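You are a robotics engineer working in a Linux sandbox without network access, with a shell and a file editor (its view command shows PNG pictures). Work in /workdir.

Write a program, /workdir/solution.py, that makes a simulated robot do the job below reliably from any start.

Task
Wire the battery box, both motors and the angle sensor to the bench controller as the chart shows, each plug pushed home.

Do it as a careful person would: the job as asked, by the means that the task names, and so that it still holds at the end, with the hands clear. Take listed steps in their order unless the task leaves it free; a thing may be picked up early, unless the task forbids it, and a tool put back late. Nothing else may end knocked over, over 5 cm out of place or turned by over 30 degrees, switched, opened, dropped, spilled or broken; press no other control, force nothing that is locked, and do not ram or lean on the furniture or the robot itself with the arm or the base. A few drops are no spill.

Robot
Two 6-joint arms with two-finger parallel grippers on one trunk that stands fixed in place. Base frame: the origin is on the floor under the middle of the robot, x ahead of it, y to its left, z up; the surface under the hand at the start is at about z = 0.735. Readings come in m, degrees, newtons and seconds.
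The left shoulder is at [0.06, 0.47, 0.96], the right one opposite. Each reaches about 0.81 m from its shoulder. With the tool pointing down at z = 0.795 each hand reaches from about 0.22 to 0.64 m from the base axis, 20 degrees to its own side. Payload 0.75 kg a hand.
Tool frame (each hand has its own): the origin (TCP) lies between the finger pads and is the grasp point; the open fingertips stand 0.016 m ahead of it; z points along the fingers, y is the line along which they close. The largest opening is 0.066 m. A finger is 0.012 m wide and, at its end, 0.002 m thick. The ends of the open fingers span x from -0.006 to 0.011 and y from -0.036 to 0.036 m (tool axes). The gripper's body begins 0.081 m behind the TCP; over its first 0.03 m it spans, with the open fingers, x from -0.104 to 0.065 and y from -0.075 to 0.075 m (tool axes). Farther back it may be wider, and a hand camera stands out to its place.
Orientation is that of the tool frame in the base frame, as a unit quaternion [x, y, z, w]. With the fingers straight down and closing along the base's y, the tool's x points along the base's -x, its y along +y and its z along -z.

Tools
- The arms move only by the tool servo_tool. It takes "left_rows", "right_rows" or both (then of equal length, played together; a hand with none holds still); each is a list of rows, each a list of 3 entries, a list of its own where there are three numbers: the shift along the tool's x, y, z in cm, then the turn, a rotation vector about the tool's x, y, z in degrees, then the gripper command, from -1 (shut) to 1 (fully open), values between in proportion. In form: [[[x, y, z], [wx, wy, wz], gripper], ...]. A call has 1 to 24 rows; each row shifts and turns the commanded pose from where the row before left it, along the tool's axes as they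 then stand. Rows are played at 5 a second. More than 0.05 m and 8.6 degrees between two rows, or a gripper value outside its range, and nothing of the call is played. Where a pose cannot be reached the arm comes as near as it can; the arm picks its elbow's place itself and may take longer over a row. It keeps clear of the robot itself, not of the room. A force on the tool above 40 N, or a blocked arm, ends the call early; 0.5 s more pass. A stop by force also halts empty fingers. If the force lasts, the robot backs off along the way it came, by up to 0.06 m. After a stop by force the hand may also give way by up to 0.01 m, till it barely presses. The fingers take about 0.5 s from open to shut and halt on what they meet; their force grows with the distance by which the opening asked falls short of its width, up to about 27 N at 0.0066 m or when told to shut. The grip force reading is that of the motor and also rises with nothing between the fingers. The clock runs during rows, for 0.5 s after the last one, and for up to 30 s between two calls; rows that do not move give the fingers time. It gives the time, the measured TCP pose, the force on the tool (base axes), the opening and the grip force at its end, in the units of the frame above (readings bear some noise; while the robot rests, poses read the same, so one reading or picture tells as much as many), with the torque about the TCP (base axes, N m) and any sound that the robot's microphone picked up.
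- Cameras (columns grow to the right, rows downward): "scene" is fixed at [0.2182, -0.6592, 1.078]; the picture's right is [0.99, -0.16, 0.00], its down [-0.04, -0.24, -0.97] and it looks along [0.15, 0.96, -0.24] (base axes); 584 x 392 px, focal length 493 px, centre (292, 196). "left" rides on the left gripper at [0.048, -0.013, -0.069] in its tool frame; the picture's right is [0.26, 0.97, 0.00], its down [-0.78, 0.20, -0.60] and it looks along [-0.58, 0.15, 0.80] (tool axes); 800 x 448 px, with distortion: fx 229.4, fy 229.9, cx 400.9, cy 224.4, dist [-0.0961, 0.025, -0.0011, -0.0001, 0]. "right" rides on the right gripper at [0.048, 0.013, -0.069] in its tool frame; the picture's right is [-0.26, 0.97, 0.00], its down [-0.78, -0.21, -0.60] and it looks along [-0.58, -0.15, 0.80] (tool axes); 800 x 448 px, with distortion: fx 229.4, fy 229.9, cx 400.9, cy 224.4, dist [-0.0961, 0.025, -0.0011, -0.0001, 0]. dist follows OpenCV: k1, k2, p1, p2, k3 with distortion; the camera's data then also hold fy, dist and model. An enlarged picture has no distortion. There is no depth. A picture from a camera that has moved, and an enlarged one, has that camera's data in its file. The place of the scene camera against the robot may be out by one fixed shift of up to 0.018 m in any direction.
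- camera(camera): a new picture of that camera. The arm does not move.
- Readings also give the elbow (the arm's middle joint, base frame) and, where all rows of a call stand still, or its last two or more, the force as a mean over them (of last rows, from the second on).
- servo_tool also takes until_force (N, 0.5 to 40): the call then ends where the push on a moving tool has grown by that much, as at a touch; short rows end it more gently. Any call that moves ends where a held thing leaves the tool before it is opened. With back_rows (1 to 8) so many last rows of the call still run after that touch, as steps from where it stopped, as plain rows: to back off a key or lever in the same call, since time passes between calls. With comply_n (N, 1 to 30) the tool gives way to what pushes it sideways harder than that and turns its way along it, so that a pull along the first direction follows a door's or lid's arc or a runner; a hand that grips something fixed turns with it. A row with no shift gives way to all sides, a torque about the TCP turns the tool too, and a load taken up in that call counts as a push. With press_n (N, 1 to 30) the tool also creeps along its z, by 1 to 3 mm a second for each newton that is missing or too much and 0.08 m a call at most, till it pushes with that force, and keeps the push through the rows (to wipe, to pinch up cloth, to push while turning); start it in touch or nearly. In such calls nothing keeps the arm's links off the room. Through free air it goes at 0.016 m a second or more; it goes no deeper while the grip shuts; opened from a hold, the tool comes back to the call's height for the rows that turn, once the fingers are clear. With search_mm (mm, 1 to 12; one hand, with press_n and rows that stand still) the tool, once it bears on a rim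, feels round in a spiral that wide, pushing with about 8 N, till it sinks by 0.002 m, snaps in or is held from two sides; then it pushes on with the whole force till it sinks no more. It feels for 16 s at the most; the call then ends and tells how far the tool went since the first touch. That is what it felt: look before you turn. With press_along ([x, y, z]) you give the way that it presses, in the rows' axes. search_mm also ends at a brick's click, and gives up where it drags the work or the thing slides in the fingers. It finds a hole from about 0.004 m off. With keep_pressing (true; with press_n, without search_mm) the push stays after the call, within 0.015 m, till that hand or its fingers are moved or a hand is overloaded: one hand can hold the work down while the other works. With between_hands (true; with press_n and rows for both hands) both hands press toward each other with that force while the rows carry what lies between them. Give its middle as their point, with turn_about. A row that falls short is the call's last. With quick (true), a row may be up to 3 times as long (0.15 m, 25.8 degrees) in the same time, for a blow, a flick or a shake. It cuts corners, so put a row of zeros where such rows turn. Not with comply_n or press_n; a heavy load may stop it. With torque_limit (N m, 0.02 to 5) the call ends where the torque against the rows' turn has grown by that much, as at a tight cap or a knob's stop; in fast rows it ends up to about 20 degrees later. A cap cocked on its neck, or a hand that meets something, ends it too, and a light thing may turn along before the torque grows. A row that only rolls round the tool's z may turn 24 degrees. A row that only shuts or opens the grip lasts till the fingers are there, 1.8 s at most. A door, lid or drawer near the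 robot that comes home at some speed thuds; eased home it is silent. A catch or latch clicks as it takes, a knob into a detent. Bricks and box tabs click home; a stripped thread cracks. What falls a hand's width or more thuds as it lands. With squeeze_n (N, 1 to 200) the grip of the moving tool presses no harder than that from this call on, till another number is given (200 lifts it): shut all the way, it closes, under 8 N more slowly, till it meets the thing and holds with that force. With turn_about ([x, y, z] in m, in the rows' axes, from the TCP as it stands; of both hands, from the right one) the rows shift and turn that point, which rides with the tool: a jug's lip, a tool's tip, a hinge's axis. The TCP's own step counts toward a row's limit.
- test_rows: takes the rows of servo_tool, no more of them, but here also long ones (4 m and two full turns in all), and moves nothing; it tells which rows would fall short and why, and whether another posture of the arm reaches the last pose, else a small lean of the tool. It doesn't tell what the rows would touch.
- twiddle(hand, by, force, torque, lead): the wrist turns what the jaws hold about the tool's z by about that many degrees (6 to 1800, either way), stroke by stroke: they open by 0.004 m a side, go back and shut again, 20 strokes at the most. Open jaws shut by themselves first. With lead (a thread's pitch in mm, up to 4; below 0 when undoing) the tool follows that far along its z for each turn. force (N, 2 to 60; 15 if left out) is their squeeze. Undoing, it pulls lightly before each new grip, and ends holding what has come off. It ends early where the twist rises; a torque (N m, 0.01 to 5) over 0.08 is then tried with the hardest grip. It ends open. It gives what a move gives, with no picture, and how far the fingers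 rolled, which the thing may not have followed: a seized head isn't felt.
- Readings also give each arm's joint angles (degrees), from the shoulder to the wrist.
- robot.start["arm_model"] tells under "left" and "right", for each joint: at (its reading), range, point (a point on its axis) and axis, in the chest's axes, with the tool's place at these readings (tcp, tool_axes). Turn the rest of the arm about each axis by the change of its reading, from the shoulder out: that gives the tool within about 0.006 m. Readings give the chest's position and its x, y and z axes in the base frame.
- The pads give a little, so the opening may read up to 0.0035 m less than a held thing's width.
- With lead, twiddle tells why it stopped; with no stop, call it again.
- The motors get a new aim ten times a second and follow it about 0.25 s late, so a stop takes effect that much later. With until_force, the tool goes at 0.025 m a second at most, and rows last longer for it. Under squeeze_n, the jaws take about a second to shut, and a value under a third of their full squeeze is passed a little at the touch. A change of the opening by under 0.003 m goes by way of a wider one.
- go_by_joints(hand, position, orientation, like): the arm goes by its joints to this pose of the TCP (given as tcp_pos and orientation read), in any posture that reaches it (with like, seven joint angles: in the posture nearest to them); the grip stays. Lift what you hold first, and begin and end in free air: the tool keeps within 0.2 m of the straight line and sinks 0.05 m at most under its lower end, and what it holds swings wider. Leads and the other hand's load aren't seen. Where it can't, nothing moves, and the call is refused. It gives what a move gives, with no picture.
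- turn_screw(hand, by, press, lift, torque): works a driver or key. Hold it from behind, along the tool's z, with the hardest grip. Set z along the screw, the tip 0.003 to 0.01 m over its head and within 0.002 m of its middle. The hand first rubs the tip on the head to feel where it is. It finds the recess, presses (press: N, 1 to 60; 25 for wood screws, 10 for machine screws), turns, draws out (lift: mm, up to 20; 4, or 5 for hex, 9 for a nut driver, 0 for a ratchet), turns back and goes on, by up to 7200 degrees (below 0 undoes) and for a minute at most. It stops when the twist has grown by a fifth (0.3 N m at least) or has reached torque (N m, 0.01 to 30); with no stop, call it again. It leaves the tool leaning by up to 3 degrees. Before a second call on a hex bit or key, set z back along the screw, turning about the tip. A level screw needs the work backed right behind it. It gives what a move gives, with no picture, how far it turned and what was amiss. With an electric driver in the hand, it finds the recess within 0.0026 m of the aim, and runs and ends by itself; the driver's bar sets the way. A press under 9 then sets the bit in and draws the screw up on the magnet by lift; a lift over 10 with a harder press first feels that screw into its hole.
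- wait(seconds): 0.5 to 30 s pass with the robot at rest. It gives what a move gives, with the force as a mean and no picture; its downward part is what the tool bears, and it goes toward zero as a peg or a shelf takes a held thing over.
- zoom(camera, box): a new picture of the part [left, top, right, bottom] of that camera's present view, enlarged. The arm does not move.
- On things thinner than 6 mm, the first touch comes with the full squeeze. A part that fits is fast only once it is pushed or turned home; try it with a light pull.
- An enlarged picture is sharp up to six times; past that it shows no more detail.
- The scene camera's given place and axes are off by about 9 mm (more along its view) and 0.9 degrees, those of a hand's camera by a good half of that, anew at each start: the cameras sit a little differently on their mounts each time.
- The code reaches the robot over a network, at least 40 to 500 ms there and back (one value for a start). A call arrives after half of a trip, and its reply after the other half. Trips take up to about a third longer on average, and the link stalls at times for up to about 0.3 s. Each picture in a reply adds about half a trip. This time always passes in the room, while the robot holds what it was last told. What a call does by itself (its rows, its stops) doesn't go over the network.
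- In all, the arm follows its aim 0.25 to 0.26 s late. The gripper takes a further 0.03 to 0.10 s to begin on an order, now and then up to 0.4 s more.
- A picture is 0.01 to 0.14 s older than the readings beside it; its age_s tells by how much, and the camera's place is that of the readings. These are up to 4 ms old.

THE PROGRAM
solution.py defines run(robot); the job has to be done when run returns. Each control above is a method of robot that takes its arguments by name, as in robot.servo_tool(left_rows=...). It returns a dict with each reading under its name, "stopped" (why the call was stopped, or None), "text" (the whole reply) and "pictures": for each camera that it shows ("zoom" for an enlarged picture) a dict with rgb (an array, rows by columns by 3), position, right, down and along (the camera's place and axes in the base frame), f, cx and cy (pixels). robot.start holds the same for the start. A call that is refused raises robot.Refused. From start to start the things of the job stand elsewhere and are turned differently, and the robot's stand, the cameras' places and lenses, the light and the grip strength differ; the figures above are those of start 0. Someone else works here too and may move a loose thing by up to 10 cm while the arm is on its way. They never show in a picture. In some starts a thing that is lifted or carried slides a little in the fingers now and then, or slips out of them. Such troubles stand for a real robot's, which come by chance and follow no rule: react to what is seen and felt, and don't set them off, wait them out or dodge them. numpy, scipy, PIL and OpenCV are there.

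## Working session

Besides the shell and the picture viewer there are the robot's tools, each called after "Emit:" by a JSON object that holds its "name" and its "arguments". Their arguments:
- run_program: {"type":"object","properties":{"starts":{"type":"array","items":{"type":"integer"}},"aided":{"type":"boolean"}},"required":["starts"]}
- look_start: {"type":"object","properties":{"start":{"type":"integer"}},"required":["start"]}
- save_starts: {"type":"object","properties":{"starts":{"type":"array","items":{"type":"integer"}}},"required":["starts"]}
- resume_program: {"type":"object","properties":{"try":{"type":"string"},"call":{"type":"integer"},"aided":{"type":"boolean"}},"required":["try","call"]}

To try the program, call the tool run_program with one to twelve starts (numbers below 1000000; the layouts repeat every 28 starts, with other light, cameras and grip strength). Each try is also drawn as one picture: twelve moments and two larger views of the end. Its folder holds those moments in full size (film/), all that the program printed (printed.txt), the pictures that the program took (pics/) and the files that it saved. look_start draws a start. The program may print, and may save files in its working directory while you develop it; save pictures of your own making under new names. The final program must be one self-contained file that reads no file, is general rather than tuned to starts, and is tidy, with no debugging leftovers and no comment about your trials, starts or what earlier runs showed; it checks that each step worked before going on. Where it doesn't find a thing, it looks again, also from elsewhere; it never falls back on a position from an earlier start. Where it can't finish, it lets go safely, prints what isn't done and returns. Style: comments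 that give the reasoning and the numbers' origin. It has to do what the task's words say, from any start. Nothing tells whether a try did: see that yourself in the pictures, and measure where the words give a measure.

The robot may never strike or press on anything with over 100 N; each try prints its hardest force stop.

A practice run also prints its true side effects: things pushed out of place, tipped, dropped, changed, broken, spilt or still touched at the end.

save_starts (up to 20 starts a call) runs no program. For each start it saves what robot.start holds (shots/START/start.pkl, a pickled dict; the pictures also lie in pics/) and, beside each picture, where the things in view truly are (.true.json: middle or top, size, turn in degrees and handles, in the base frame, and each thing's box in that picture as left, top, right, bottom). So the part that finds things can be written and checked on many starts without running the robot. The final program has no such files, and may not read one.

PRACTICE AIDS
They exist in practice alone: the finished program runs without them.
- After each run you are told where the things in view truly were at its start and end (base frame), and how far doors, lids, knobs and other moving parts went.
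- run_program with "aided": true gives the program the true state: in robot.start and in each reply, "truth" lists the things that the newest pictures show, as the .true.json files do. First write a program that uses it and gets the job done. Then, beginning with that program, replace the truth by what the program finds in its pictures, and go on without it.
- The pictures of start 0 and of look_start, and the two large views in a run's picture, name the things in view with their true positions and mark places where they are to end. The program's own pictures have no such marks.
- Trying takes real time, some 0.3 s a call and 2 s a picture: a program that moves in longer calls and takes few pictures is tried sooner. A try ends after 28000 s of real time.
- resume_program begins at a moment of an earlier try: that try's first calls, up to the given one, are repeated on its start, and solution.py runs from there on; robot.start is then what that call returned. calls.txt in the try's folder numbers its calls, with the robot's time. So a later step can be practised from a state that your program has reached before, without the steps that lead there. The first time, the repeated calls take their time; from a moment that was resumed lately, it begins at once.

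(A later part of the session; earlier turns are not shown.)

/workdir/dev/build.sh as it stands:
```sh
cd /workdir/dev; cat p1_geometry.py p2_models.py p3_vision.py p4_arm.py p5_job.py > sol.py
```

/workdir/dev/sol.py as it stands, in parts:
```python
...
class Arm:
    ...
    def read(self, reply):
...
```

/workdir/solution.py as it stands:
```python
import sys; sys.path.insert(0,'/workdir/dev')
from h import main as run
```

```bash
cd /workdir/dev && head -c 28000 p5_job.py
```

```text
# ---------------------------------------------------------------- the job

# A plug lies level on the table and goes level into its socket, so the tool's tilt is chosen once for both.
# Under 8 degrees the fingers would meet the device's front; over 40 the camera would meet the leads.
TILTS = np.arange(8, 41, 4) * DEG
ENOUGH_EASE = 6
PICK_OPENING = 0.030  # 7 mm on each side of the plug
RELEASE_OPENING = 0.025  # clears a neighbour 34 mm away
HELD_WIDTH = (0.0138, 0.0168)  # a plug is 16 mm wide, and the pads give by about 1 mm

# Places to look from: x, y to the arm's side, height over the table, tilt, turn toward the middle. From the first,
# the camera sees its whole half of the table past the fingertips, and the other arm is free to work.
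LOOKOUTS = [(0.22, 0.22, 0.36, 22, 15), (0.3, 0.2, 0.3, 14, 10), (0.25, 0.3, 0.3, 14, 15), (0.34, 0.17, 0.34, 8, 0)]

# The map of the table: cells of 4 mm over all that a lead can reach. One picture does not show a cable's height;
# one that hangs from a socket may be anywhere up to 30 mm, so the map has a layer for each of three heights.
CELLS = np.stack(np.meshgrid(np.arange(0.19, 0.58, 0.004), np.arange(-0.62, 0.66, 0.004), TABLE), -1).reshape(-1, 3)
LAYERS = np.array([4, 17, 29]) * MM


def grasp_pose(tilt):
    """The tool's pose in a plug's frame. The fingertips stay 5 mm over the table, so as not to pinch a cable."""
    R = leaning(tilt)
    tip = np.array([-7 + tilt / DEG / 10, 0, -2]) * MM
    return pose(R, tip - R @ finger_corner(0, 0, 0, True, False))


def between_fingers(T):
    """A plug's pose in the tool's frame once the fingers have centred it and turned it flat to their pads."""
    return pose(rot([0, np.arctan2(-T[2, 0], T[0, 0]), 0]), T[:3, 3] * [1, 0, 1])


def on_table(T):
    return flat((*T[:2, 3], TABLE + BODY[2]), heading_of(T))


def unrolled(T):
    """A plug's pose without its roll, which shutting fingers will take out."""
    return pose(rot([0, 0, heading_of(T)]) @ rot([0, -np.arcsin(T[2, 0]), 0]), T[:3, 3])


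def partner(socket):
    return next(other for other in WIRING[COLOUR_OF[socket]] if other != socket)


def other_colours(colour):
    return [other for other in WIRING if other != colour]


def distance(A, B):
    return np.linalg.norm(A[:3, 3] - B[:3, 3])


@dataclasses.dataclass
class Plan:
    ease: float
    arm: Arm
    tilt: float


class Job:
    def __init__(self, robot):
        self.arms = [Arm(robot, 'right'), Arm(robot, 'left')]
        self.row = None
        self.sightings = []  # of the row: arm, joint readings, the row's pose in the tool's frame
        self.home = set()  # sockets that have their plug
        self.flush = set()  # sockets whose plug has been seen to be home since a lead was last handled
        self.held = {}  # for an arm that holds a plug, its pose in the tool's frame
        self.plugs = {}  # for each colour, the poses of the loose plugs from right to left
        self.cables = {}  # for each colour and layer, the cells of the map that the lead takes up
        self.crossings = set()  # pairs of leads, the first of which passes under the second
        self.tries = []  # socket and plug's pose of each try to connect them

    # ---- getting one's bearings

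    def go_to_lookout(self, arm, number=0):
        x, y, height, tilt, turn = LOOKOUTS[number % len(LOOKOUTS)]
        T = pose(rot([0, 0, -arm.outward * turn * DEG]) @ leaning(tilt * DEG), (x, arm.outward * y, TABLE + height))
        if distance(arm.T, T) > 0.025:
            if arm.T[2, 3] < TABLE + 0.12:
                arm.travel(shift(-0.03 * (arm.T[0, 3] > 0.3), 0, 0.05) @ arm.T)
            arm.opening = OPEN
            arm.travel(T)

    def find_mount(self, arm):
        """The camera sits some millimetres off its given place: find it from the dark fingers over the light table."""
        for x, y in ((0.25, 0.2), (0.22, 0.26), (0.3, 0.15), (0.2, 0.16)):
            arm.travel(pose(leaning(0), (x, arm.outward * y, TABLE + 0.2)))
            edges = finger_outline(arm.width)
            picture = arm.look(np.r_[edges[:, :3], corners(shift(z=0.016), [0.02, 0.04, 0])], fingers=())
            fit = locate(picture, lambda eye: edges, Guess(IDENTITY, spread(4, 0.3), IDENTITY), tries=48)
            if fit.share > 0.8:
                arm.mount = inv(fit.T) @ arm.mount
                return
        raise Trouble(f'the {arm.side} camera does not make out the fingers')

    def find_row(self, arm):
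        """Find the devices, from where they were seen before or from the purple sensor at their end."""
        for number in range(len(LOOKOUTS)):
            self.go_to_lookout(arm, number)
            picture = arm.look(corners(inv(arm.T) @ shift(0.52, arm.outward * 0.15, TABLE), [0.1, 0.33, 0.03]))
            guesses = [] if self.row is None else [self.row]
            for x, y, _ in thick_spots(picture, 'purple', arm.T, TABLE + 0.035, 8 * MM)[:3]:
                guesses.append(shift(x - 0.015, y - SOCKETS['angle sensor'] * MM, TABLE))
            for guess in guesses:
                fit = fit_row(picture, inv(arm.T) @ guess, spread(12, 3.5), tries=72)
                if fit.count > 150 and fit.share > 0.75:
                    self.learn(arm, fit.T)
                    return
        raise Trouble(f'the {arm.side} camera does not find the devices')

    def learn(self, arm, seen):
        """Fit the row's place on the table and the offsets of all joints to every sighting so far."""
        self.sightings.append((arm, arm.reading, seen))
        start = arm.T @ seen if self.row is None else self.row

        def unpack(x):
            return flat((x[0], x[1], TABLE), x[2]), dict(zip(self.arms, x[3:].reshape(2, 6)))

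        def misses(x):
            # Play in the joints leaves about 2 mm and 0.6 degrees that no offset explains.
            row, offsets = unpack(x)
            seen = [gap(a.kinematics(q + offsets[a])[0], row @ inv(T)) / spread(2, 0.6) for a, q, T in self.sightings]
            return np.concatenate(seen + [x[3:] / (1.5 * DEG)])

        x = least_squares(misses, np.r_[start[:2, 3], heading_of(start), np.zeros(12)], loss='soft_l1').x
        self.row, offsets = unpack(x)
        for a in self.arms:
            a.offsets = offsets[a]

    def seat(self, socket):
        return self.row @ seat_pose(socket)

    def open_sockets(self, colour):
        return sorted(set(WIRING[colour]) - self.home, key=SOCKETS.get)

    def room(self, T):
        """How far a pose lies before the devices' fronts."""
        return -apply(inv(self.row), T[:3, 3])[0]

    # ---- finding the leads

    def spots(self, picture, colour, tool, height=TABLE + BODY[2]):
        """Where a picture shows something as thick as a plug before the devices, if it lies at that height."""
        seats = [corners(inv(tool) @ self.seat(socket), BODY + 6 * MM) for socket in WIRING[colour]]
        spots = thick_spots(picture.without(picture.paint(seats)), colour, tool, height, 4.5 * MM)
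        # Other parts, some of them red, lie from half a metre to the left of the controller on.
        return [spot for spot in spots if (np.abs(apply(inv(self.row), spot)[:2] + [0.2, 0]) < [0.2, 0.5]).all()]

    def plug_near(self, picture, colour, tool, place, reach, least_share=0.6):
        """The pose of the plug that a picture shows near a place, or None."""
        for spot in sorted(self.spots(picture, colour, tool, place[2]), key=lambda spot: np.linalg.norm(spot - place))[:2]:
            if np.linalg.norm(spot - place) < reach:
                fit = find_plug(picture, colour, tool, spot)
                if fit.share > least_share and fit.count > 75 * least_share:
                    return tool @ fit.T
        return None

    def overview(self, arm, lookout):
        """A picture of the arm's half of the table, and the tool's pose, which the devices tell more truly than the joints."""
        self.go_to_lookout(arm, lookout)
        far = arm.outward * (self.row[1, 3] + arm.outward * 0.44)
        picture = arm.look(corners(inv(arm.T) @ shift(0.4, arm.outward * (far - 0.03) / 2, TABLE), [0.16, (far + 0.03) / 2, 0]))
        for sigma, tries in ((spread(6, 1.5), 32), (spread(12, 3), 72)):
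            fit = fit_row(picture, inv(arm.T) @ self.row, sigma, tries=tries)
            if fit.count > 80 and fit.share > 0.8:
                return arm, picture, self.row @ inv(fit.T)
        return arm, picture, arm.T

    def survey(self, lookout):
        """Map the leads and find their loose plugs. From the further lookouts a poorer likeness will do."""
        views = [self.overview(arm, lookout) for arm in self.arms]
        self.crossings = set().union(*(picture.crossings() for _, picture, _ in views))
        for colour in WIRING:
            self.cables[colour] = np.zeros((len(LAYERS), len(CELLS)), bool)
            for arm, picture, tool in views:
                for layer, height in zip(self.cables[colour], LAYERS if self.home & set(WIRING[colour]) else LAYERS[:1]):
                    layer |= picture.shows(colour, apply(inv(tool) @ shift(z=height), CELLS)) & (CELLS[:, 1] * arm.outward > -0.02)
            plugs = []
            spots = [(spot, arm, tool) for arm, picture, tool in views for spot in self.spots(picture, colour, tool)[:4]]
            for spot, arm, tool in sorted(spots, key=lambda s: s[0][1] * s[1].outward < 0):
                if len(plugs) < len(self.open_sockets(colour)) and all(np.linalg.norm(spot - plug[:3, 3]) > 0.022 for plug in plugs):
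                    picture = arm.look(corners(inv(tool) @ shift(*spot), [0.035, 0.035, 0.01]))
                    plug = self.plug_near(picture, colour, tool, spot, 0.02, 0.6 if lookout < 2 else 0.4)
                    if plug is not None and all(distance(plug, other) > 0.014 for other in plugs):
                        plugs.append(plug)
            self.plugs[colour] = sorted(plugs, key=lambda plug: plug[1, 3])
        for arm in self.arms:
            self.go_to_lookout(arm)

    def clutter(self, place, half, colours):
        """The share of a patch of table that these leads take up."""
        patch = (np.abs(apply(inv(on_table(place)), CELLS)[:, :2]) < half).all(1)
        return sum(self.cables[colour][:, patch].any(0).sum() for colour in colours) / max(1, patch.sum())

    def cable_path(self, colour, plug):
        """Poses along a plug's cable, 10 mm apart and heading toward the plug. Under other leads it is taken to run straight."""
        cells, path = CELLS[self.cables[colour][0]], [on_table(plug) @ shift(-0.02)]
        for _ in range(10):
            x, y, _ = apply(inv(path[-1]), cells).T
            behind = (np.abs(np.hypot(x, y) - 0.016) < 0.006) & (np.abs(y) < -0.8 * x)
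            turn = np.arctan2(-y[behind].mean(), -x[behind].mean()) if behind.any() else 0
            path.append(path[-1] @ flat((0, 0, 0), turn) @ shift(-0.01))
        return path

    # ---- choosing plug, hand and tilt

    def tries_at(self, plug, colour):
        return sum(COLOUR_OF[socket] == colour and distance(plug, place) < 0.02 for socket, place in self.tries)

    def hindrance(self, plug, socket):
        """What speaks against putting this plug into this socket now rather than later."""
        colour = COLOUR_OF[socket]
        inward = np.sign(SOCKETS[partner(socket)] - SOCKETS[socket])
        cost = 0.8 * (partner(socket) not in self.home)  # a lead that is begun is best finished
        for other_colour, others in self.plugs.items():
            for other in others:
                if other is not plug:
                    # The cable will hang from the socket in a bow 0.17 m deep, and bar the way to plugs under it.
                    x, y, _ = apply(inv(self.row @ socket_pose(socket)), other[:3, 3])
                    if x > -0.16 and abs(y - inward * 2.2 * x * x) < 0.028:
                        cost += 1 if x < -0.08 else 2
                    if other_colour == colour and y * inward < 0:
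                        cost += 0.7  # the lead would be laid across itself
        # A loose lead that lies on top would be dragged along, so it goes first.
        loose = [other for other in other_colours(colour) if self.plugs[other]]
        cost += 0.9 * any((colour, other) in self.crossings for other in loose) + min(0.7, 5 * self.clutter(plug, [0.016, 0.014], loose))
        return cost + 0.7 * self.tries_at(plug, colour) + 0.2 * sum(socket == tried for tried, _ in self.tries)

    def clearance(self, T, opening):
        """The distance from the fingers to the devices' fronts."""
        points = apply(inv(self.row) @ T, finger_points(opening))
        return -np.max(points[:, 0], where=points[:, 2] < 0.058, initial=-1)

    def ease(self, arm, plug, tilt):
        """How easily a hand holds a plug at that pose, and lifts it from there, with its fingers clear of the devices."""
        T = unrolled(plug) @ grasp_pose(tilt)
        if self.clearance(T, RELEASE_OPENING) < 1.5 * MM:
            return -90
        return min(arm.ease(T), arm.ease(shift(-0.015, 0, 0.05) @ T))

    def plan(self, *places):
        """The best hand and tilt to hold a plug at each of these poses; a moderate tilt sees the most."""
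        best, best_value = Plan(-90, self.arms[0], TILTS[0]), -np.inf
        for tilt, arm in itertools.product(sorted(TILTS, key=lambda tilt: abs(tilt - 20 * DEG)), self.arms):
            ease, cost = np.inf, 0.25 * abs(tilt / DEG - 20)
            for place in places:
                if min(ease, 20) - cost > best_value:
                    ease = min(ease, self.ease(arm, place, tilt))
            if min(ease, 20) - cost > best_value:
                best, best_value = Plan(ease, arm, tilt), min(ease, 20) - cost
        return best

    def spare(self, plugs, socket):
        """By how much the ease of taking a plug from any of these poses straight to its socket exceeds what will do."""
        seat = self.seat(socket)
        return min(self.plan(seat, plug).ease for plug in plugs) - min(ENOUGH_EASE, self.plan(seat).ease - 1)

    def free_place(self, plug, socket, suits):
        """A bare place nearby for a plug. Suits tells how well a place does otherwise: not at all at 0, fully at 10."""
        # The bent cable turns a plug away from its other end by 30 degrees or so: it is laid down that way.
        heading = 30 * DEG * np.sign(SOCKETS[socket] - SOCKETS[partner(socket)])
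        places = [flat((x, y, TABLE + BODY[2]), heading) for x in np.arange(self.row[0, 3] - 0.1, 0.26, -0.025)
                  for y in plug[1, 3] + np.arange(-0.3, 0.31, 0.02)]
        if partner(socket) in self.home:
            places = [place for place in places if distance(place, self.seat(partner(socket))) < 0.3]  # of a lead 0.42 m long
        costs = [60 * self.clutter(place, [0.035, 0.025], other_colours(COLOUR_OF[socket])) + 30 * distance(plug, place) for place in places]
        best, best_value = None, -np.inf
        for cost, place in sorted(zip(costs, places), key=lambda pair: pair[0]):
            if 10 - cost < best_value:
                break
            value = min(suits(place), 10)
            if value > 0 and value - cost > best_value:
                best, best_value = place, value - cost
        if best is None:
            raise Trouble(f'there is no place to lay the {COLOUR_OF[socket]} plug down')
        return best

    # ---- handling a plug

    def hover(self, arm, colour, plug, tilt):
        """Bring the open hand over a plug. Gives the plug's pose as seen from there, and whether a lead lies across it."""
        grasp = unrolled(plug) @ grasp_pose(tilt)
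        arm.opening = PICK_OPENING
        arm.travel(shift(-0.02, 0, 0.09) @ grasp, shift(z=0.045) @ grasp)
        picture = arm.look(corners(inv(arm.T) @ shift(*plug[:3, 3]), [0.035, 0.035, 0.01]))
        fit = fit_plug(picture, colour, inv(arm.T) @ plug, spread(5, 4))
        seen = arm.T @ fit.T if fit.share > 0.85 and fit.count > 60 else self.plug_near(picture, colour, arm.T, plug[:3, 3], 0.035)
        if seen is None or abs(gap(plug, seen)[5]) > 25 * DEG:
            raise Trouble(f'the {colour} plug does not lie where it was seen')
        return seen, picture.covered(colour, inv(arm.T) @ seen) > 0.1

    def grip(self, arm, colour, plug, grasp):
        """Lower the open fingers around a plug, take a last look, and shut them."""
        arm.settle(shift(z=0.02) @ unrolled(plug) @ grasp, 2.5 * MM, 3)
        arm.settle(shift(z=0.003) @ unrolled(plug) @ grasp, 2 * MM, 2)
        seen = inv(arm.T) @ plug
        picture = arm.look(corners(seen, [0.028, 0.014, 0.01]))
        fit = fit_plug(picture, colour, seen, spread(1.5, 1.5))
        if fit.share < 0.7:
            # The fingers may have pushed it, or the cable that it rested on.
            fit = max(fit, fit_plug(picture, colour, seen, spread(3, 7)), key=lambda fit: fit.score)
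        if fit.share < 0.5 or fit.count < 35 or abs(fit.T[1, 3]) > (arm.width - 2 * BODY[1]) / 2 + 2 * MM:
            raise Trouble(f'the {colour} plug is not seen between the fingers')
        plug = unrolled(arm.T @ fit.T)
        arm.settle(plug @ grasp, 1.3 * MM, 3)
        held = between_fingers(inv(arm.T) @ plug)
        arm.set_opening(0)
        if not HELD_WIDTH[0] < arm.width < HELD_WIDTH[1]:
            raise Trouble(f'the fingers shut to {arm.width / MM:.1f} mm, which is not the width of the {colour} plug')
        self.held[arm] = held

    def lift(self, arm, colour):
        """Lift the held plug off the table. Tells whether it has come up alone."""
        plug = arm.T @ self.held[arm]
        # Lifted from under a seated plug it would lever that out, so there it is first drawn back over the table.
        if self.room(plug) < 0.1 and any(abs(self.seat(socket)[1, 3] - plug[1, 3]) < 0.04 for socket in self.home):
            arm.move(shift(self.room(plug) - 0.1, 0, 0.004) @ arm.T, stride=0.012)
        arm.move(shift(-0.015, 0, 0.05) @ arm.T, stride=0.02)
        return arm.look(corners(self.held[arm], BODY + 10 * MM)).covered(colour, self.held[arm]) < 0.1

    def lay_down(self, arm, place):
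        T = place @ inv(self.held[arm])
        arm.travel(shift(z=0.045) @ T, stride=0.025)
        arm.move(shift(z=0.012) @ T, stride=0.015)
        arm.move(T, stride=0.008)
        self.let_go(arm)

    def let_go(self, arm):
        self.held.pop(arm, None)
        arm.set_opening(max(RELEASE_OPENING, arm.width + 5 * MM))
        arm.move(shift(z=0.02) @ arm.T @ shift(z=-0.03), stride=0.015)

    def grip_cable(self, arm, colour, spot, grasp):
        """Take hold of a cable that lies near a spot. Gives the spot where it was found."""
        arm.opening = RELEASE_OPENING
        arm.travel(shift(z=0.09) @ spot @ grasp, shift(z=0.035) @ spot @ grasp)
        patch = np.stack(np.meshgrid(np.arange(-14, 7), np.arange(-30, 31), -4.5), -1).reshape(-1, 3) * MM
        points = apply(inv(arm.T) @ spot, patch)
        cable = patch[arm.look(points).shows(colour, points)]
        if len(cable) < 40:
            raise Trouble(f'the {colour} cable does not lie where it was seen')
        cable = cable[np.abs(cable[:, 1] - min(cable[:, 1], key=abs)) < 0.016]
        slope, offset = np.polyfit(cable[:, 0], cable[:, 1], 1)
        spot = spot @ flat((0, offset, 0), np.clip(slope, -0.5, 0.5))
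        arm.settle(shift(z=0.012) @ spot @ grasp, 2.5 * MM, 3)
        # The cable is under 5 mm thick, so the tips go down to the table, and lower if they find nothing and bear no load.
        for depth in (5 * MM, 9 * MM):
            arm.set_opening(RELEASE_OPENING)
            arm.move(shift(z=-depth) @ spot @ grasp, stride=0.008)
            arm.set_opening(0)
            if arm.width > MM or arm.force[2] > 6:
                break
        if arm.width > 6.5 * MM:
            raise Trouble(f'the fingers shut to {arm.width / MM:.1f} mm, which is not the width of the {colour} cable')
        return spot

    def tug(self, plug, socket):
        """Draw a plug that the fingers cannot get at into the open by its cable."""
        colour = COLOUR_OF[socket]
        options = [(distance(plug, spot), spot, self.plan(spot)) for spot in self.cable_path(colour, plug)[2:]
                   if self.room(spot) > 0.04 and self.clutter(spot, [0.008, 0.008], [colour]) > 0.15]
        options = [option for option in options if option[2].ease > 0]
        if not options:
            raise Trouble(f'the {colour} cable cannot be got at')
        length, spot, plan = min(options, key=lambda o: o[0] + self.clutter(o[1], [0.014, 0.022], other_colours(colour)))
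        arm, grasp = plan.arm, grasp_pose(plan.tilt)

        def suits(place):
            # A cable can only pull: the hand has to end farther from where the plug lies than it began.
            end = place @ shift(-length)
            return self.ease(arm, end, plan.tilt) if 0.035 < distance(plug, end) - length < 0.12 else 0

        end = self.free_place(plug, socket, suits) @ shift(-length)
        spot = self.grip_cable(arm, colour, spot, grasp)
        # The fingertips pass 35 mm over the table, above the cables that hang from the sockets.
        arm.move(shift(z=0.03) @ spot @ grasp, shift(z=0.03) @ end @ grasp, end @ grasp, stride=0.012)
        self.let_go(arm)

    def sight(self, arm, socket, row, sigma, half, tolerance):
        """Fit both the held plug, which may have slid, and the socket before it. Gives the row in the tool's frame."""
        colour, seen, held = COLOUR_OF[socket], inv(arm.T) @ row, self.held[arm]
        near, plug = np.sign(arm.mount[1, 3]), None
        # Where the fingers hide too much near the socket, the devices farther along the row help to fix its place.
        for half in (half, 0.18):
            picture = arm.look(np.r_[corners(seen @ socket_pose(socket), [0, half, 0.025]), corners(held, BODY)], fingers=[near])
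            plug = plug or fit_plug(picture, colour, held, spread(np.array([2, 0.4, 2]), np.array([0.8, 4, 0.8])))
            if plug.count < 35:
                raise Trouble(f'the {colour} plug is not seen in the fingers')
            self.held[arm] = plug.T
            nose = NOSE[colour] / 2
            picture = picture.without(picture.paint([corners(plug.T, BODY), corners(plug.T @ shift(BODY[0] + nose), [nose, 0.006, 0.004])]))
            fit = fit_row(picture.without_fingers(arm.width, [-near]), seen, sigma, socket)
            if fit.share > 0.6 and fit.count > 40 and doubt(picture, fit, socket_pose(socket)[:3, 3])[1:].max() < tolerance:
                return fit.T
        return None

    def insert(self, arm, socket):
        row, colour = self.row, COLOUR_OF[socket]
        nose = NOSE[colour]

        def tool(depth, y=0.0, z=0.0):
            """The tool's pose that puts the tip of the plug's nose at that place in the socket's frame."""
            return row @ seat_pose(socket) @ shift(depth - nose, y, z) @ inv(self.held[arm])

        def tip():
            return apply(inv(row @ socket_pose(socket)) @ arm.T @ self.held[arm], [BODY[0] + nose, 0, 0])

        # The camera sits to one side and sees the socket through the gap between the fingers only from that side.
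        aside = np.clip(arm.mount[1, 3], -0.018, 0.018)
        arm.travel(tool(-0.045, 0.8 * aside, 0.035), stride=0.025)
        for y, z in ((0.8 * aside, 0.004), (1.3 * aside, -0.004), (0.3 * aside, 0.012)):
            arm.move(tool(-0.035, y, z), stride=0.015)
            seen = self.sight(arm, socket, row, spread(6, 2.5), 0.12, MM)
            if seen is not None:
                break
        else:
            raise Trouble(f'socket {socket} is not seen')
        self.learn(arm, seen)
        row = arm.T @ seen

        # The nose's chamfer finds the socket from 2.5 mm off. Height is the least sure, so further tries vary it.
        lifts, face = itertools.cycle(np.array([0, 0, 1.5, -1.5]) * MM), None
        for number in range(7):
            if arm.ease(tool(nose)) < -8 or self.clearance(self.row @ inv(row) @ tool(nose), 2 * BODY[1]) < 0:
                raise Trouble(f'the {colour} plug has slid too far in the fingers')
            stand = (-0.013, 0.4 * aside, -0.002)
            arm.settle(tool(*stand), 2 * MM, 2)
            seen = self.sight(arm, socket, row, spread(2, 1), 0.05, (0.6 + 0.3 * number) * MM if face is None else np.inf)
            if seen is None:
                continue
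            row = arm.T @ seen
            forward, middle = row[:3, 0], (row @ socket_pose(socket))[:3, 3]
            if face is not None:
                # A picture tells the socket's direction well and its distance poorly; that is known from the touch.
                ray = middle - apply(arm.T, arm.mount[:3, 3])
                row = shift(*(ray * ((face - middle) @ forward) / (ray @ forward))) @ row
            if (np.abs(gap(arm.T, tool(*stand))) > spread(6, 5)).any():
                continue
            lift = next(lifts)
            for depth in np.array([-11, -8, -5, -2]) * MM:
                arm.press(tool(depth, z=lift), tool(depth + 2 * MM, z=lift), 0 * forward, rows=1)
            if np.linalg.norm(tip()[1:] - [0, lift]) < 2 * MM or tip()[0] < -4 * MM:
                for depth, force in ((3 * MM, 2), (6 * MM, 4), (7 * MM, 5)):
                    if tip()[0] < 4 * MM:
                        arm.press(tool(depth, z=lift), tool(depth + 2 * MM, z=lift), force * forward)
                if tip()[0] < 3 * MM:
                    face = apply(row @ socket_pose(socket), tip())
                elif self.push_home(arm, socket, tool(nose), forward):
                    return
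            arm.move(tool(min(0, tip()[0]) - 0.008, *tip()[1:]), stride=0.005)
        raise Trouble(f'the {colour} plug does not go into socket {socket}')

    def push_home(self, arm, socket, T, forward, forces=(5, 8, 11, 14, 17)):
        """Push ever harder till the plug snaps in, at about 8 N, try it with a light pull, and let go if it holds."""
        self.home.add(socket)
        beyond = shift(*(2 * MM * forward)) @ T
        snapped = any('snap' in arm.press(T, beyond, force * forward) for force in forces)
        arm.press(T, beyond, 8 * forward)
        depth = (arm.T[:3, 3] - T[:3, 3]) @ forward
        T = shift(*(depth * forward)) @ T
        arm.press(T, T, -4 * forward)
        arm.press(T, T, 1e-3 * forward)
        if (snapped or depth > -2.5 * MM) and (arm.T[:3, 3] - T[:3, 3]) @ forward > -2 * MM:
            self.let_go(arm)
            return True
        self.home.remove(socket)
        return False

    def retire(self, arm):
        """Let go safely of whatever is held and go back up to the lookout."""
        for _ in range(4):
            try:
                plug = arm.T @ self.held[arm] if arm in self.held and arm.width > BODY[1] else None
                if plug is not None and all(distance(plug, self.seat(socket)) > 0.015 for socket in self.home):
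                    arm.move(shift(min(0, self.room(plug) - 0.1)) @ arm.T, stride=0.01)
                    self.lay_down(arm, on_table(arm.T @ self.held[arm]))
                elif arm.opening == 0 or arm.T[2, 3] < TABLE + 0.06:
                    self.let_go(arm)
                self.go_to_lookout(arm)
                return
            except Trouble as trouble:
                print(f'While drawing back, {trouble}.')
                self.held.pop(arm, None)

    # ---- checking the work

    def seated_plug(self, arm, socket, tilt):
        """Look closely at a socket. Gives the poses of the row and of the plug in the socket, or None."""
        grasp = self.seat(socket) @ grasp_pose(tilt)
        for x, y in ((-0.005, 0), (-0.025, 0.012)):
            arm.travel(shift(x, y, 0.045) @ grasp)
            picture = arm.look(corners(inv(arm.T) @ self.seat(socket), [0.03, 0.09, 0.03]))
            row = fit_row(picture, inv(arm.T) @ self.row, spread(6, 2.5))
            play = spread(np.array([4, 0.4, 0.4]), np.array([2, 3, 3]))
            plug = fit_plug(picture, COLOUR_OF[socket], row.T @ seat_pose(socket), play, pivot=BODY[0])
        
```

```bash
cd /workdir/dev && sed -n '/# ---- checking the work/,$p' p5_job.py; cat h.py; cat brief.sh; cat dist.py
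```

```text
    # ---- checking the work

    def seated_plug(self, arm, socket, tilt):
        """Look closely at a socket. Gives the poses of the row and of the plug in the socket, or None."""
        grasp = self.seat(socket) @ grasp_pose(tilt)
        for x, y in ((-0.005, 0), (-0.025, 0.012)):
            arm.travel(shift(x, y, 0.045) @ grasp)
            picture = arm.look(corners(inv(arm.T) @ self.seat(socket), [0.03, 0.09, 0.03]))
            row = fit_row(picture, inv(arm.T) @ self.row, spread(6, 2.5))
            play = spread(np.array([4, 0.4, 0.4]), np.array([2, 3, 3]))
            plug = fit_plug(picture, COLOUR_OF[socket], row.T @ seat_pose(socket), play, pivot=BODY[0])
            if min(row.share, plug.share) > 0.6 and min(row.count, plug.count) > 45:
                return arm.T @ row.T, arm.T @ plug.T
        return None

    def check(self, socket):
        """See whether a socket has its plug, and push that again if it stands out. The fits are good to half a millimetre."""
        plan = self.plan(self.seat(socket))
        arm, grasp = plan.arm, grasp_pose(plan.tilt)
        for other in self.arms:
            if other is not arm:
                self.go_to_lookout(other)
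        if distance(arm.T, self.seat(socket)) > 0.25:
            arm.travel(shift(-0.02, 0, 0.09) @ self.seat(socket) @ grasp)
        for last in (False, False, True):
            seen = self.seated_plug(arm, socket, plan.tilt)
            if seen is None:
                self.home.discard(socket)
                return
            self.home.add(socket)
            row, plug = seen
            if (inv(row @ socket_pose(socket)) @ plug @ shift(BODY[0]))[0, 3] > -1.2 * MM:
                self.flush.add(socket)
                return
            if not last:
                arm.set_opening(RELEASE_OPENING)
                self.grip(arm, COLOUR_OF[socket], plug, grasp)
                if not self.push_home(arm, socket, row @ seat_pose(socket) @ inv(self.held[arm]), row[:3, 0], (5, 8, 11, 14)):
                    raise Trouble(f'the plug does not stay in socket {socket}')
                arm.set_opening(OPEN)

    # ---- the whole

    def relay_place(self, plug, socket):
        """Where to lay down a plug that no hand can take to its socket in one grip."""
        def suits(place):
            ease = self.plan(place, plug).ease
            turned = [place @ flat((0, 0, 0), turn) for turn in (-15 * DEG, 15 * DEG)]
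            return min(ease, ENOUGH_EASE + self.spare(turned, socket)) if ease > 0 else 0

        return self.free_place(plug, socket, suits)

    def place_beside(self, arm, socket, tilt):
        """Where to lay down a plug that has come up with another cable between the fingers. That springs back when the
        plug is set down beside it; taken farther, or away from the devices, it would pull on its own plugs."""
        plug = on_table(arm.T @ self.held[arm])

        def suits(place):
            near = 0.035 < distance(plug, place) < 0.075 and self.room(place) < max(0.11, self.room(plug))
            return self.ease(arm, place, tilt) if near else 0

        return self.free_place(plug, socket, suits)

    def connect(self, plug, socket):
        """Put a plug into its socket, or else bring it where that can be done next. Tries at one place take turns in method."""
        colour, turn = COLOUR_OF[socket], self.tries_at(plug, COLOUR_OF[socket]) % 3
        self.tries.append((socket, plug))
        self.flush.clear()
        if turn == 2 or self.plan(plug).ease <= 0:
            self.tug(plug, socket)
            return
        place = self.relay_place(plug, socket) if self.spare([plug], socket) < 0 else None
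        plan = self.plan(self.seat(socket) if place is None else place, plug)
        seen, covered = self.hover(plan.arm, colour, plug, plan.tilt)
        if covered and turn == 0:
            self.go_to_lookout(plan.arm)
            self.tug(seen, socket)
            return
        self.grip(plan.arm, colour, seen, grasp_pose(plan.tilt))
        if not self.lift(plan.arm, colour):
            place = self.place_beside(plan.arm, socket, plan.tilt)
        if place is None:
            self.insert(plan.arm, socket)
        else:
            self.lay_down(plan.arm, place)

    def next_plug(self):
        """The loose plug that is best taken next, and its socket; the left end of a lead goes to the left socket."""
        options = []
        for colour, plugs in self.plugs.items():
            sockets = self.open_sockets(colour)
            options += zip(plugs, sockets) if len(plugs) == len(sockets) else itertools.product(plugs, sockets)
        return min(options, default=None, key=lambda option: self.hindrance(*option) + distance(option[0], self.seat(option[1]))
                   + 0.3 * (self.spare(option[:1], option[1]) < 0))

    def wire(self):
        """Connect one plug a round; when no loose one is left, look at each socket. Ends when rounds bring nothing more."""
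        for arm in sorted(self.arms, key=lambda arm: -arm.outward * arm.T[1, 3]):
            self.find_mount(arm)
        for arm in self.arms:
            self.find_row(arm)
        lookout, most, patience = 0, 0, 12
        while len(self.flush) < len(COLOUR_OF) and patience:
            try:
                option = None
                if len(self.home) < len(COLOUR_OF):
                    self.survey(lookout)
                    option = self.next_plug()
                if option is None:
                    for socket in sorted(set(COLOUR_OF) - self.flush, key=SOCKETS.get):
                        self.check(socket)
                    lookout += 1
                else:
                    self.connect(*option)
                    lookout = 0
            except Trouble as trouble:
                print(f'Trying again: {trouble}.')
                lookout += 1
            for arm in self.arms:
                self.retire(arm)
            most, patience = (len(self.home), 12) if len(self.home) > most else (most, patience - 1)


def run(robot):
    job = Job(robot)
    try:
        job.wire()
    except Trouble as trouble:
        print(f'Giving up: {trouble}.')
    for socket, colour in COLOUR_OF.items():
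        if socket not in job.flush:
            state = 'is in, but was not seen to be home' if socket in job.home else 'is not in'
            print(f'Not done: the {colour} plug for socket {socket} {state}.')
    if len(job.flush) == len(COLOUR_OF):
        print('All eight plugs are home.')
"""development harness: logs and overlays around sol.py"""
import sol, cv2, pickle, sys, time, numpy as np
from sol import *
np.set_printoptions(precision=1, suppress=True, linewidth=200)
S6=np.r_[[1000]*3,[57.3]*3]
LOG=None; STATE=dict(n=0,calls=0,t=0); REC=[]
def log(*a):
    global LOG
    if LOG is None: LOG=open('log.txt','w')
    print(f"[{STATE['calls']}]",*a,file=LOG,flush=True)
def show(pic,fit=None,im=None):
    if im is None:
        im=(255*(np.clip(pic.rgb[:,:,::-1],0,255)/255)**0.8).astype(np.uint8).copy()
        cv2.drawContours(im,cv2.findContours(pic.hidden,cv2.RETR_LIST,cv2.CHAIN_APPROX_SIMPLE)[0],-1,(0,160,255),1)
    if fit is not None and len(fit.edges):
        for u,g in zip(pic.project(apply(fit.T,fit.edges[:,:3])),fit.good):
            cv2.circle(im,tuple(np.round(np.clip(u,-1e3,2e3)*16).astype(int)),18,(255,255,0) if g else (255,0,255),-1,cv2.LINE_AA,4)
    return im
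def install(robot):
    for name in ('servo_tool','camera','zoom','wait','go_by_joints'):
        def wrap(f):
            def g(**k):
                r=f(**k); STATE['calls']+=1; STATE['reply']=r
                extra=[l for l in r.get('text','').split('\n') if l.startswith(('heard','stopped','left hand','right hand'))]
                if extra or r.get('stopped'): log('   !',r['stopped'],extra)
                return r
            return g
        setattr(robot,name,wrap(getattr(robot,name)))
    locate0=sol.locate
    def locate(pic,outline,guess,mask=None,**k):
        f=locate0(pic,outline,guess,mask,**k); STATE['n']+=1
        who=sys._getframe(1).f_code.co_name
        same=STATE.get('imc')==STATE['calls']
        STATE['im']=show(pic,f,STATE['im'] if same else None); STATE['imc']=STATE['calls']; cv2.imwrite(f"v{STATE['calls']:03d}.jpg",STATE['im'])
        if who in ('fit_plug','fit_row'): who=sys._getframe(2).f_code.co_name+'/'+who[4:]
        log(f'  {who}: {f.count}/{len(f.good)} change',guess.variation(f.T)*S6)
        if REC: REC[-1].setdefault('fits',[]).append((who,guess.T,guess.sigma,f.T,f.count,len(f.good)))
        return f
    sol.locate=locate
    look0=Arm.look
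    def look(s,*a,**k):
        p=look0(s,*a,**k); r=STATE['reply']; d=list(r['pictures'].values())[0]
        d={k:v for k,v in d.items() if k!='rgb'}; d['png']=cv2.imencode('.jpg',list(r['pictures'].values())[0]['rgb'],[cv2.IMWRITE_JPEG_QUALITY,97])[1]
        REC.append(dict(d,call=STATE['calls'],who=sys._getframe(1).f_code.co_name,side=s.side,mount=s.mount,T=s.T,reading=s.reading,width=s.width,truth=r.get('truth')))
        return p
    Arm.look=look
def dump(**k): pickle.dump(dict(k,pics=REC),open('rec.pkl','wb'))
def load(run):
    d=pickle.load(open(f'/workdir/runs/{run}/rec.pkl','rb'))
    for p in d['pics']: p['rgb']=cv2.imdecode(p['png'],1)
    return d

def trace(cls,name,after=None):
    f=getattr(cls,name)
    def fmt(x):
        if isinstance(x,Arm): return x.side
        if isinstance(x,Plan): return f'({x.arm.side} tilt {x.tilt/DEG:.0f} ease {x.ease:.0f})'
        if isinstance(x,np.ndarray) and x.shape==(4,4): return f'{np.round(x[:3,3]*1000).astype(int)}@{heading_of(x)/DEG:.0f}'
        if isinstance(x,list): return str([fmt(v) for v in x])
        if isinstance(x,float): return f'{x:.3f}'
        return 'fn' if callable(x) else str(x)
    def g(s,*a,**k):
        if after is None: log(name,*[fmt(x) for x in a])
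        try: r=f(s,*a,**k)
        except Trouble as t: log('TROUBLE in',name,t); raise
        if after is not None: after(s,a,r,fmt)
        return r
    setattr(cls,name,g)
def main(robot):
    install(robot); jobs=[]
    init=Job.__init__
    def keep(s,*a): init(s,*a); jobs.append(s)
    Job.__init__=keep
    for n in ('connect','hover','insert','lay_down','tug','check'): trace(Job,n)
    trace(Job,'hover',lambda s,a,r,fmt: r[1] and log('  COVERED'))
    trace(Job,'lift',lambda s,a,r,fmt: r or log('  CAGED'))
    trace(Job,'free_place',lambda s,a,r,fmt: log('  place',fmt(r)))
    trace(Job,'cable_path',lambda s,a,r,fmt: log('  path',fmt(r[::2]).replace("'",'')))
    trace(Job,'let_go',lambda s,a,r,fmt: None)
    trace(Job,'survey',lambda s,a,r,fmt: log('survey ->',*[c+fmt(p).replace("'",'') for c,p in s.plugs.items() if p],*[x[0]+'<'+y[0] for x,y in s.crossings if s.plugs[y]],'cpu',int(time.process_time())))
    trace(Job,'seated_plug',lambda s,a,r,fmt: log('  seated',a[1],r and gap(IDENTITY,inv(r[0]@socket_pose(a[1]))@r[1]@shift(BODY[0]))*S6))
    trace(Job,'grip',lambda s,a,r,fmt: log('  width',a[0].width,'held off',gap(IDENTITY,a[3]@s.held[a[0]])*S6,'F',a[0].force))
    trace(Job,'learn',lambda s,a,r,fmt: log('  row',fmt(s.row),a[0].offsets/DEG))
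    trace(Job,'push_home',lambda s,a,r,fmt: log('  pushed',r))
    trace(Arm,'press',lambda s,a,r,fmt: log('     press',round(float(a[2][0]),1),gap(a[0],s.T)*S6,'F',s.force))
    trace(Arm,'set_opening',lambda s,a,r,fmt: a[0] or log('     press shut',s.width,fmt(s.T),'F',s.force))
    trace(Job,'grip_cable',lambda s,a,r,fmt: (log('  cable held',a[0].width),a[0].look(corners(shift(z=0.01),[0.04,0.03,0.0]))))
    doubt0=sol.doubt
    def doubt(*a):
        r=doubt0(*a); log('  sight/doubt',(r*1e4).round()); return r
    sol.doubt=doubt
    try: sol.run(robot)
    finally: dump(row=jobs[0].row,first=[(a.side,q,T) for a,q,T in jobs[0].sightings]); log('end',time.process_time())
grep -v "press \|find_plug\|sight/\|grip/\|hover/\|  row \|overview/row\|seated_plug/\|find_mount\|find_row\|heard: snap\|TROUBLE in connect\| hover \| insert \|  width\| check \|pushed True" $1/log.txt | sed 's/ 742\]/]/g; s/; the commanded pose is now the measured one//g; s/\[.stopped in row.*//' | cut -c1-${2:-170}
"""which rounds disturb seated plugs (aided runs)"""
import h,sys,re,glob,pickle
from h import *
tot=bad=0
for pat in sys.argv[1:]:
  for f in sorted(glob.glob(f'/workdir/runs/{pat}/rec.pkl')):
    d=pickle.load(open(f,'rb')); L=open(f.replace('rec.pkl','log.txt')).read()
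    rounds=[(int(m[1]),re.sub(r' +',' ',m[2])) for m in re.finditer(r'\[(\d+)\] connect (.*)',L)]+[(10**6,'')]
    rx=0.483 if d['row'][0,3]<0.508 else 0.533; ry=min((0.015,0.065,0.115,-0.035),key=lambda y:abs(y-d['row'][1,3]))
    def state(a,b):
        S={}
        for p in d['pics']:
            if a<p['call']<=b and p['who'] in('overview','seated_plug') and p['truth']:
                T=p['truth']; T=T['things'] if isinstance(T,dict) else T
                for t in T:
                    if t['name'].endswith('plug') and 0.76<t['centre'][2]<0.77:
                        for s in WIRING[t['name'].split()[0]]:
                            if abs(t['centre'][1]-ry-SOCKETS[s]*MM)<0.006 and t['centre'][0]>rx-0.03: S.setdefault(s,((t['centre'][0]-rx+0.0122+0.0015*(s in ROUND))*1000,t['yaw']+90))
        return S
    prev={}; out=[]
    for (a,txt),(b,_) in zip(rounds,rounds[1:]):
        S=state(a,b); seg=L[L.index(f'[{a}] connect'):L.index(f'[{b}] connect') if b<10**6 else None]; tot+=1
        ch=[f'{s[:5]}:{v[0]:.0f}/{v[1]:.0f}' for s,v in S.items() if abs(v[1])>4.5 and abs(v[1])>abs(prev.get(s,(0,0))[1])+2.5 or v[0]<min(-1.5,prev.get(s,(0,0))[0]-0.9)]
        if 'pop' in seg: ch.append('POP')
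        if ch: bad+=1; out.append(f"{a} {txt[:-1] if 0 else re.sub(r' 7.. ?]',']',txt)[:30]}{' relay' if 'lay_down' in seg else ''}{' tug' if ' tug' in seg else ''} -> {' '.join(ch)}")
        prev=S
    print(f.split('/')[-2][4:],len(rounds)-1,' | '.join(out))
print(bad,'of',tot)
```

```bash
cd /workdir && cp solution.py dev/stub.py && sh dev/build.sh && cp dev/sol.py solution.py && python -c "import ast;ast.parse(open('solution.py').read())" && wc -l solution.py
```

```text
1325 solution.py
```

Emit:
{"name": "run_program", "arguments": {"starts": [21,23]}}

```text
start 21: the program ran to its end; ended at 856 s after 532 calls; force stops 0; side effects: none; picture: runs/019_start21/film.png
truly, at the start (base frame, m): red lead middle [0.383, 0.173, 0.738]; red plug middle [0.489, 0.217, 0.742], turned -95.0 degrees; red plug middle [0.481, 0.113, 0.742], turned -95.0 degrees; yellow lead middle [0.36, -0.164, 0.738]; yellow plug middle [0.462, -0.1, 0.742], turned -80.0 degrees; yellow plug middle [0.465, -0.203, 0.742], turned -83.0 degrees; blue lead middle [0.359, -0.131, 0.739]; blue plug middle [0.488, -0.149, 0.742], turned -79.0 degrees; blue plug middle [0.427, -0.055, 0.742], turned -76.0 degrees; green lead middle [0.279, -0.23, 0.739]; green plug middle [0.373, -0.298, 0.742], turned -98.0 degrees; green plug middle [0.389, -0.194, 0.742], turned -99.0 degrees; fork post middle [0.404, 0.405, 0.8], turned -90.0 degrees; throwing ball middle [0.404, 0.477, 0.769], turned 90.0 degrees
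truly, at the end (base frame, m): red lead middle [0.424, 0.094, 0.75]; red plug middle [0.519, 0.185, 0.765], turned -91.0 degrees; red plug middle [0.519, 0.0, 0.766], turned -91.0 degrees; yellow lead middle [0.421, 0.006, 0.749]; yellow plug middle [0.521, 0.085, 0.765], turned -90.0 degrees; yellow plug middle [0.521, -0.068, 0.765], turned -90.0 degrees; blue lead middle [0.43, -0.138, 0.75]; blue plug middle [0.521, -0.255, 0.765], turned -90.0 degrees; blue plug middle [0.521, -0.034, 0.765], turned -90.0 degrees; green lead middle [0.424, -0.262, 0.749]; green plug middle [0.521, -0.355, 0.765], turned -90.0 degrees; green plug middle [0.521, -0.17, 0.765], turned -90.0 degrees; fork post middle [0.404, 0.405, 0.8], turned -90.0 degrees; boom extension middle [0.317, 0.487, 0.744], turned -92.0 degrees
Trying again: the blue plug is not seen between the fingers.
All eight plugs are home.

start 23: the program ran to its end; ended at 584 s after 383 calls; force stops 0; side effects: none; picture: runs/019_start23/film.png
truly, at the start (base frame, m): red lead middle [0.382, 0.174, 0.738]; red plug middle [0.483, 0.227, 0.742], turned -89.0 degrees; red plug middle [0.485, 0.123, 0.742], turned -89.0 degrees; yellow lead middle [0.305, -0.147, 0.738]; yellow plug middle [0.418, -0.12, 0.742], turned -103.0 degrees; yellow plug middle [0.394, -0.221, 0.742], turned -103.0 degrees; blue lead middle [0.332, 0.052, 0.738]; blue plug middle [0.426, -0.016, 0.742], turned -99.0 degrees; blue plug middle [0.443, 0.087, 0.742], turned -99.0 degrees; green lead middle [0.253, -0.297, 0.737]; green plug middle [0.339, -0.374, 0.742], turned -105.0 degrees; green plug middle [0.367, -0.274, 0.742], turned -105.0 degrees; fork post middle [0.404, 0.405, 0.8], turned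 -90.0 degrees; throwing ball middle [0.404, 0.477, 0.769], turned 90.0 degrees
truly, at the end (base frame, m): red lead middle [0.424, 0.093, 0.75]; red plug middle [0.519, 0.185, 0.765], turned -91.0 degrees; red plug middle [0.519, 0.0, 0.765], turned -91.0 degrees; yellow lead middle [0.462, 0.05, 0.759]; yellow plug middle [0.521, 0.085, 0.765], turned -89.0 degrees; yellow plug middle [0.521, -0.068, 0.765], turned -91.0 degrees; blue lead middle [0.429, -0.146, 0.754]; blue plug middle [0.521, -0.255, 0.765], turned -90.0 degrees; blue plug middle [0.521, -0.034, 0.765], turned -90.0 degrees; green lead middle [0.437, -0.23, 0.752]; green plug middle [0.521, -0.355, 0.764], turned -90.0 degrees; green plug middle [0.521, -0.169, 0.765], turned -93.0 degrees; fork post middle [0.404, 0.405, 0.8], turned -90.0 degrees
All eight plugs are home.
```

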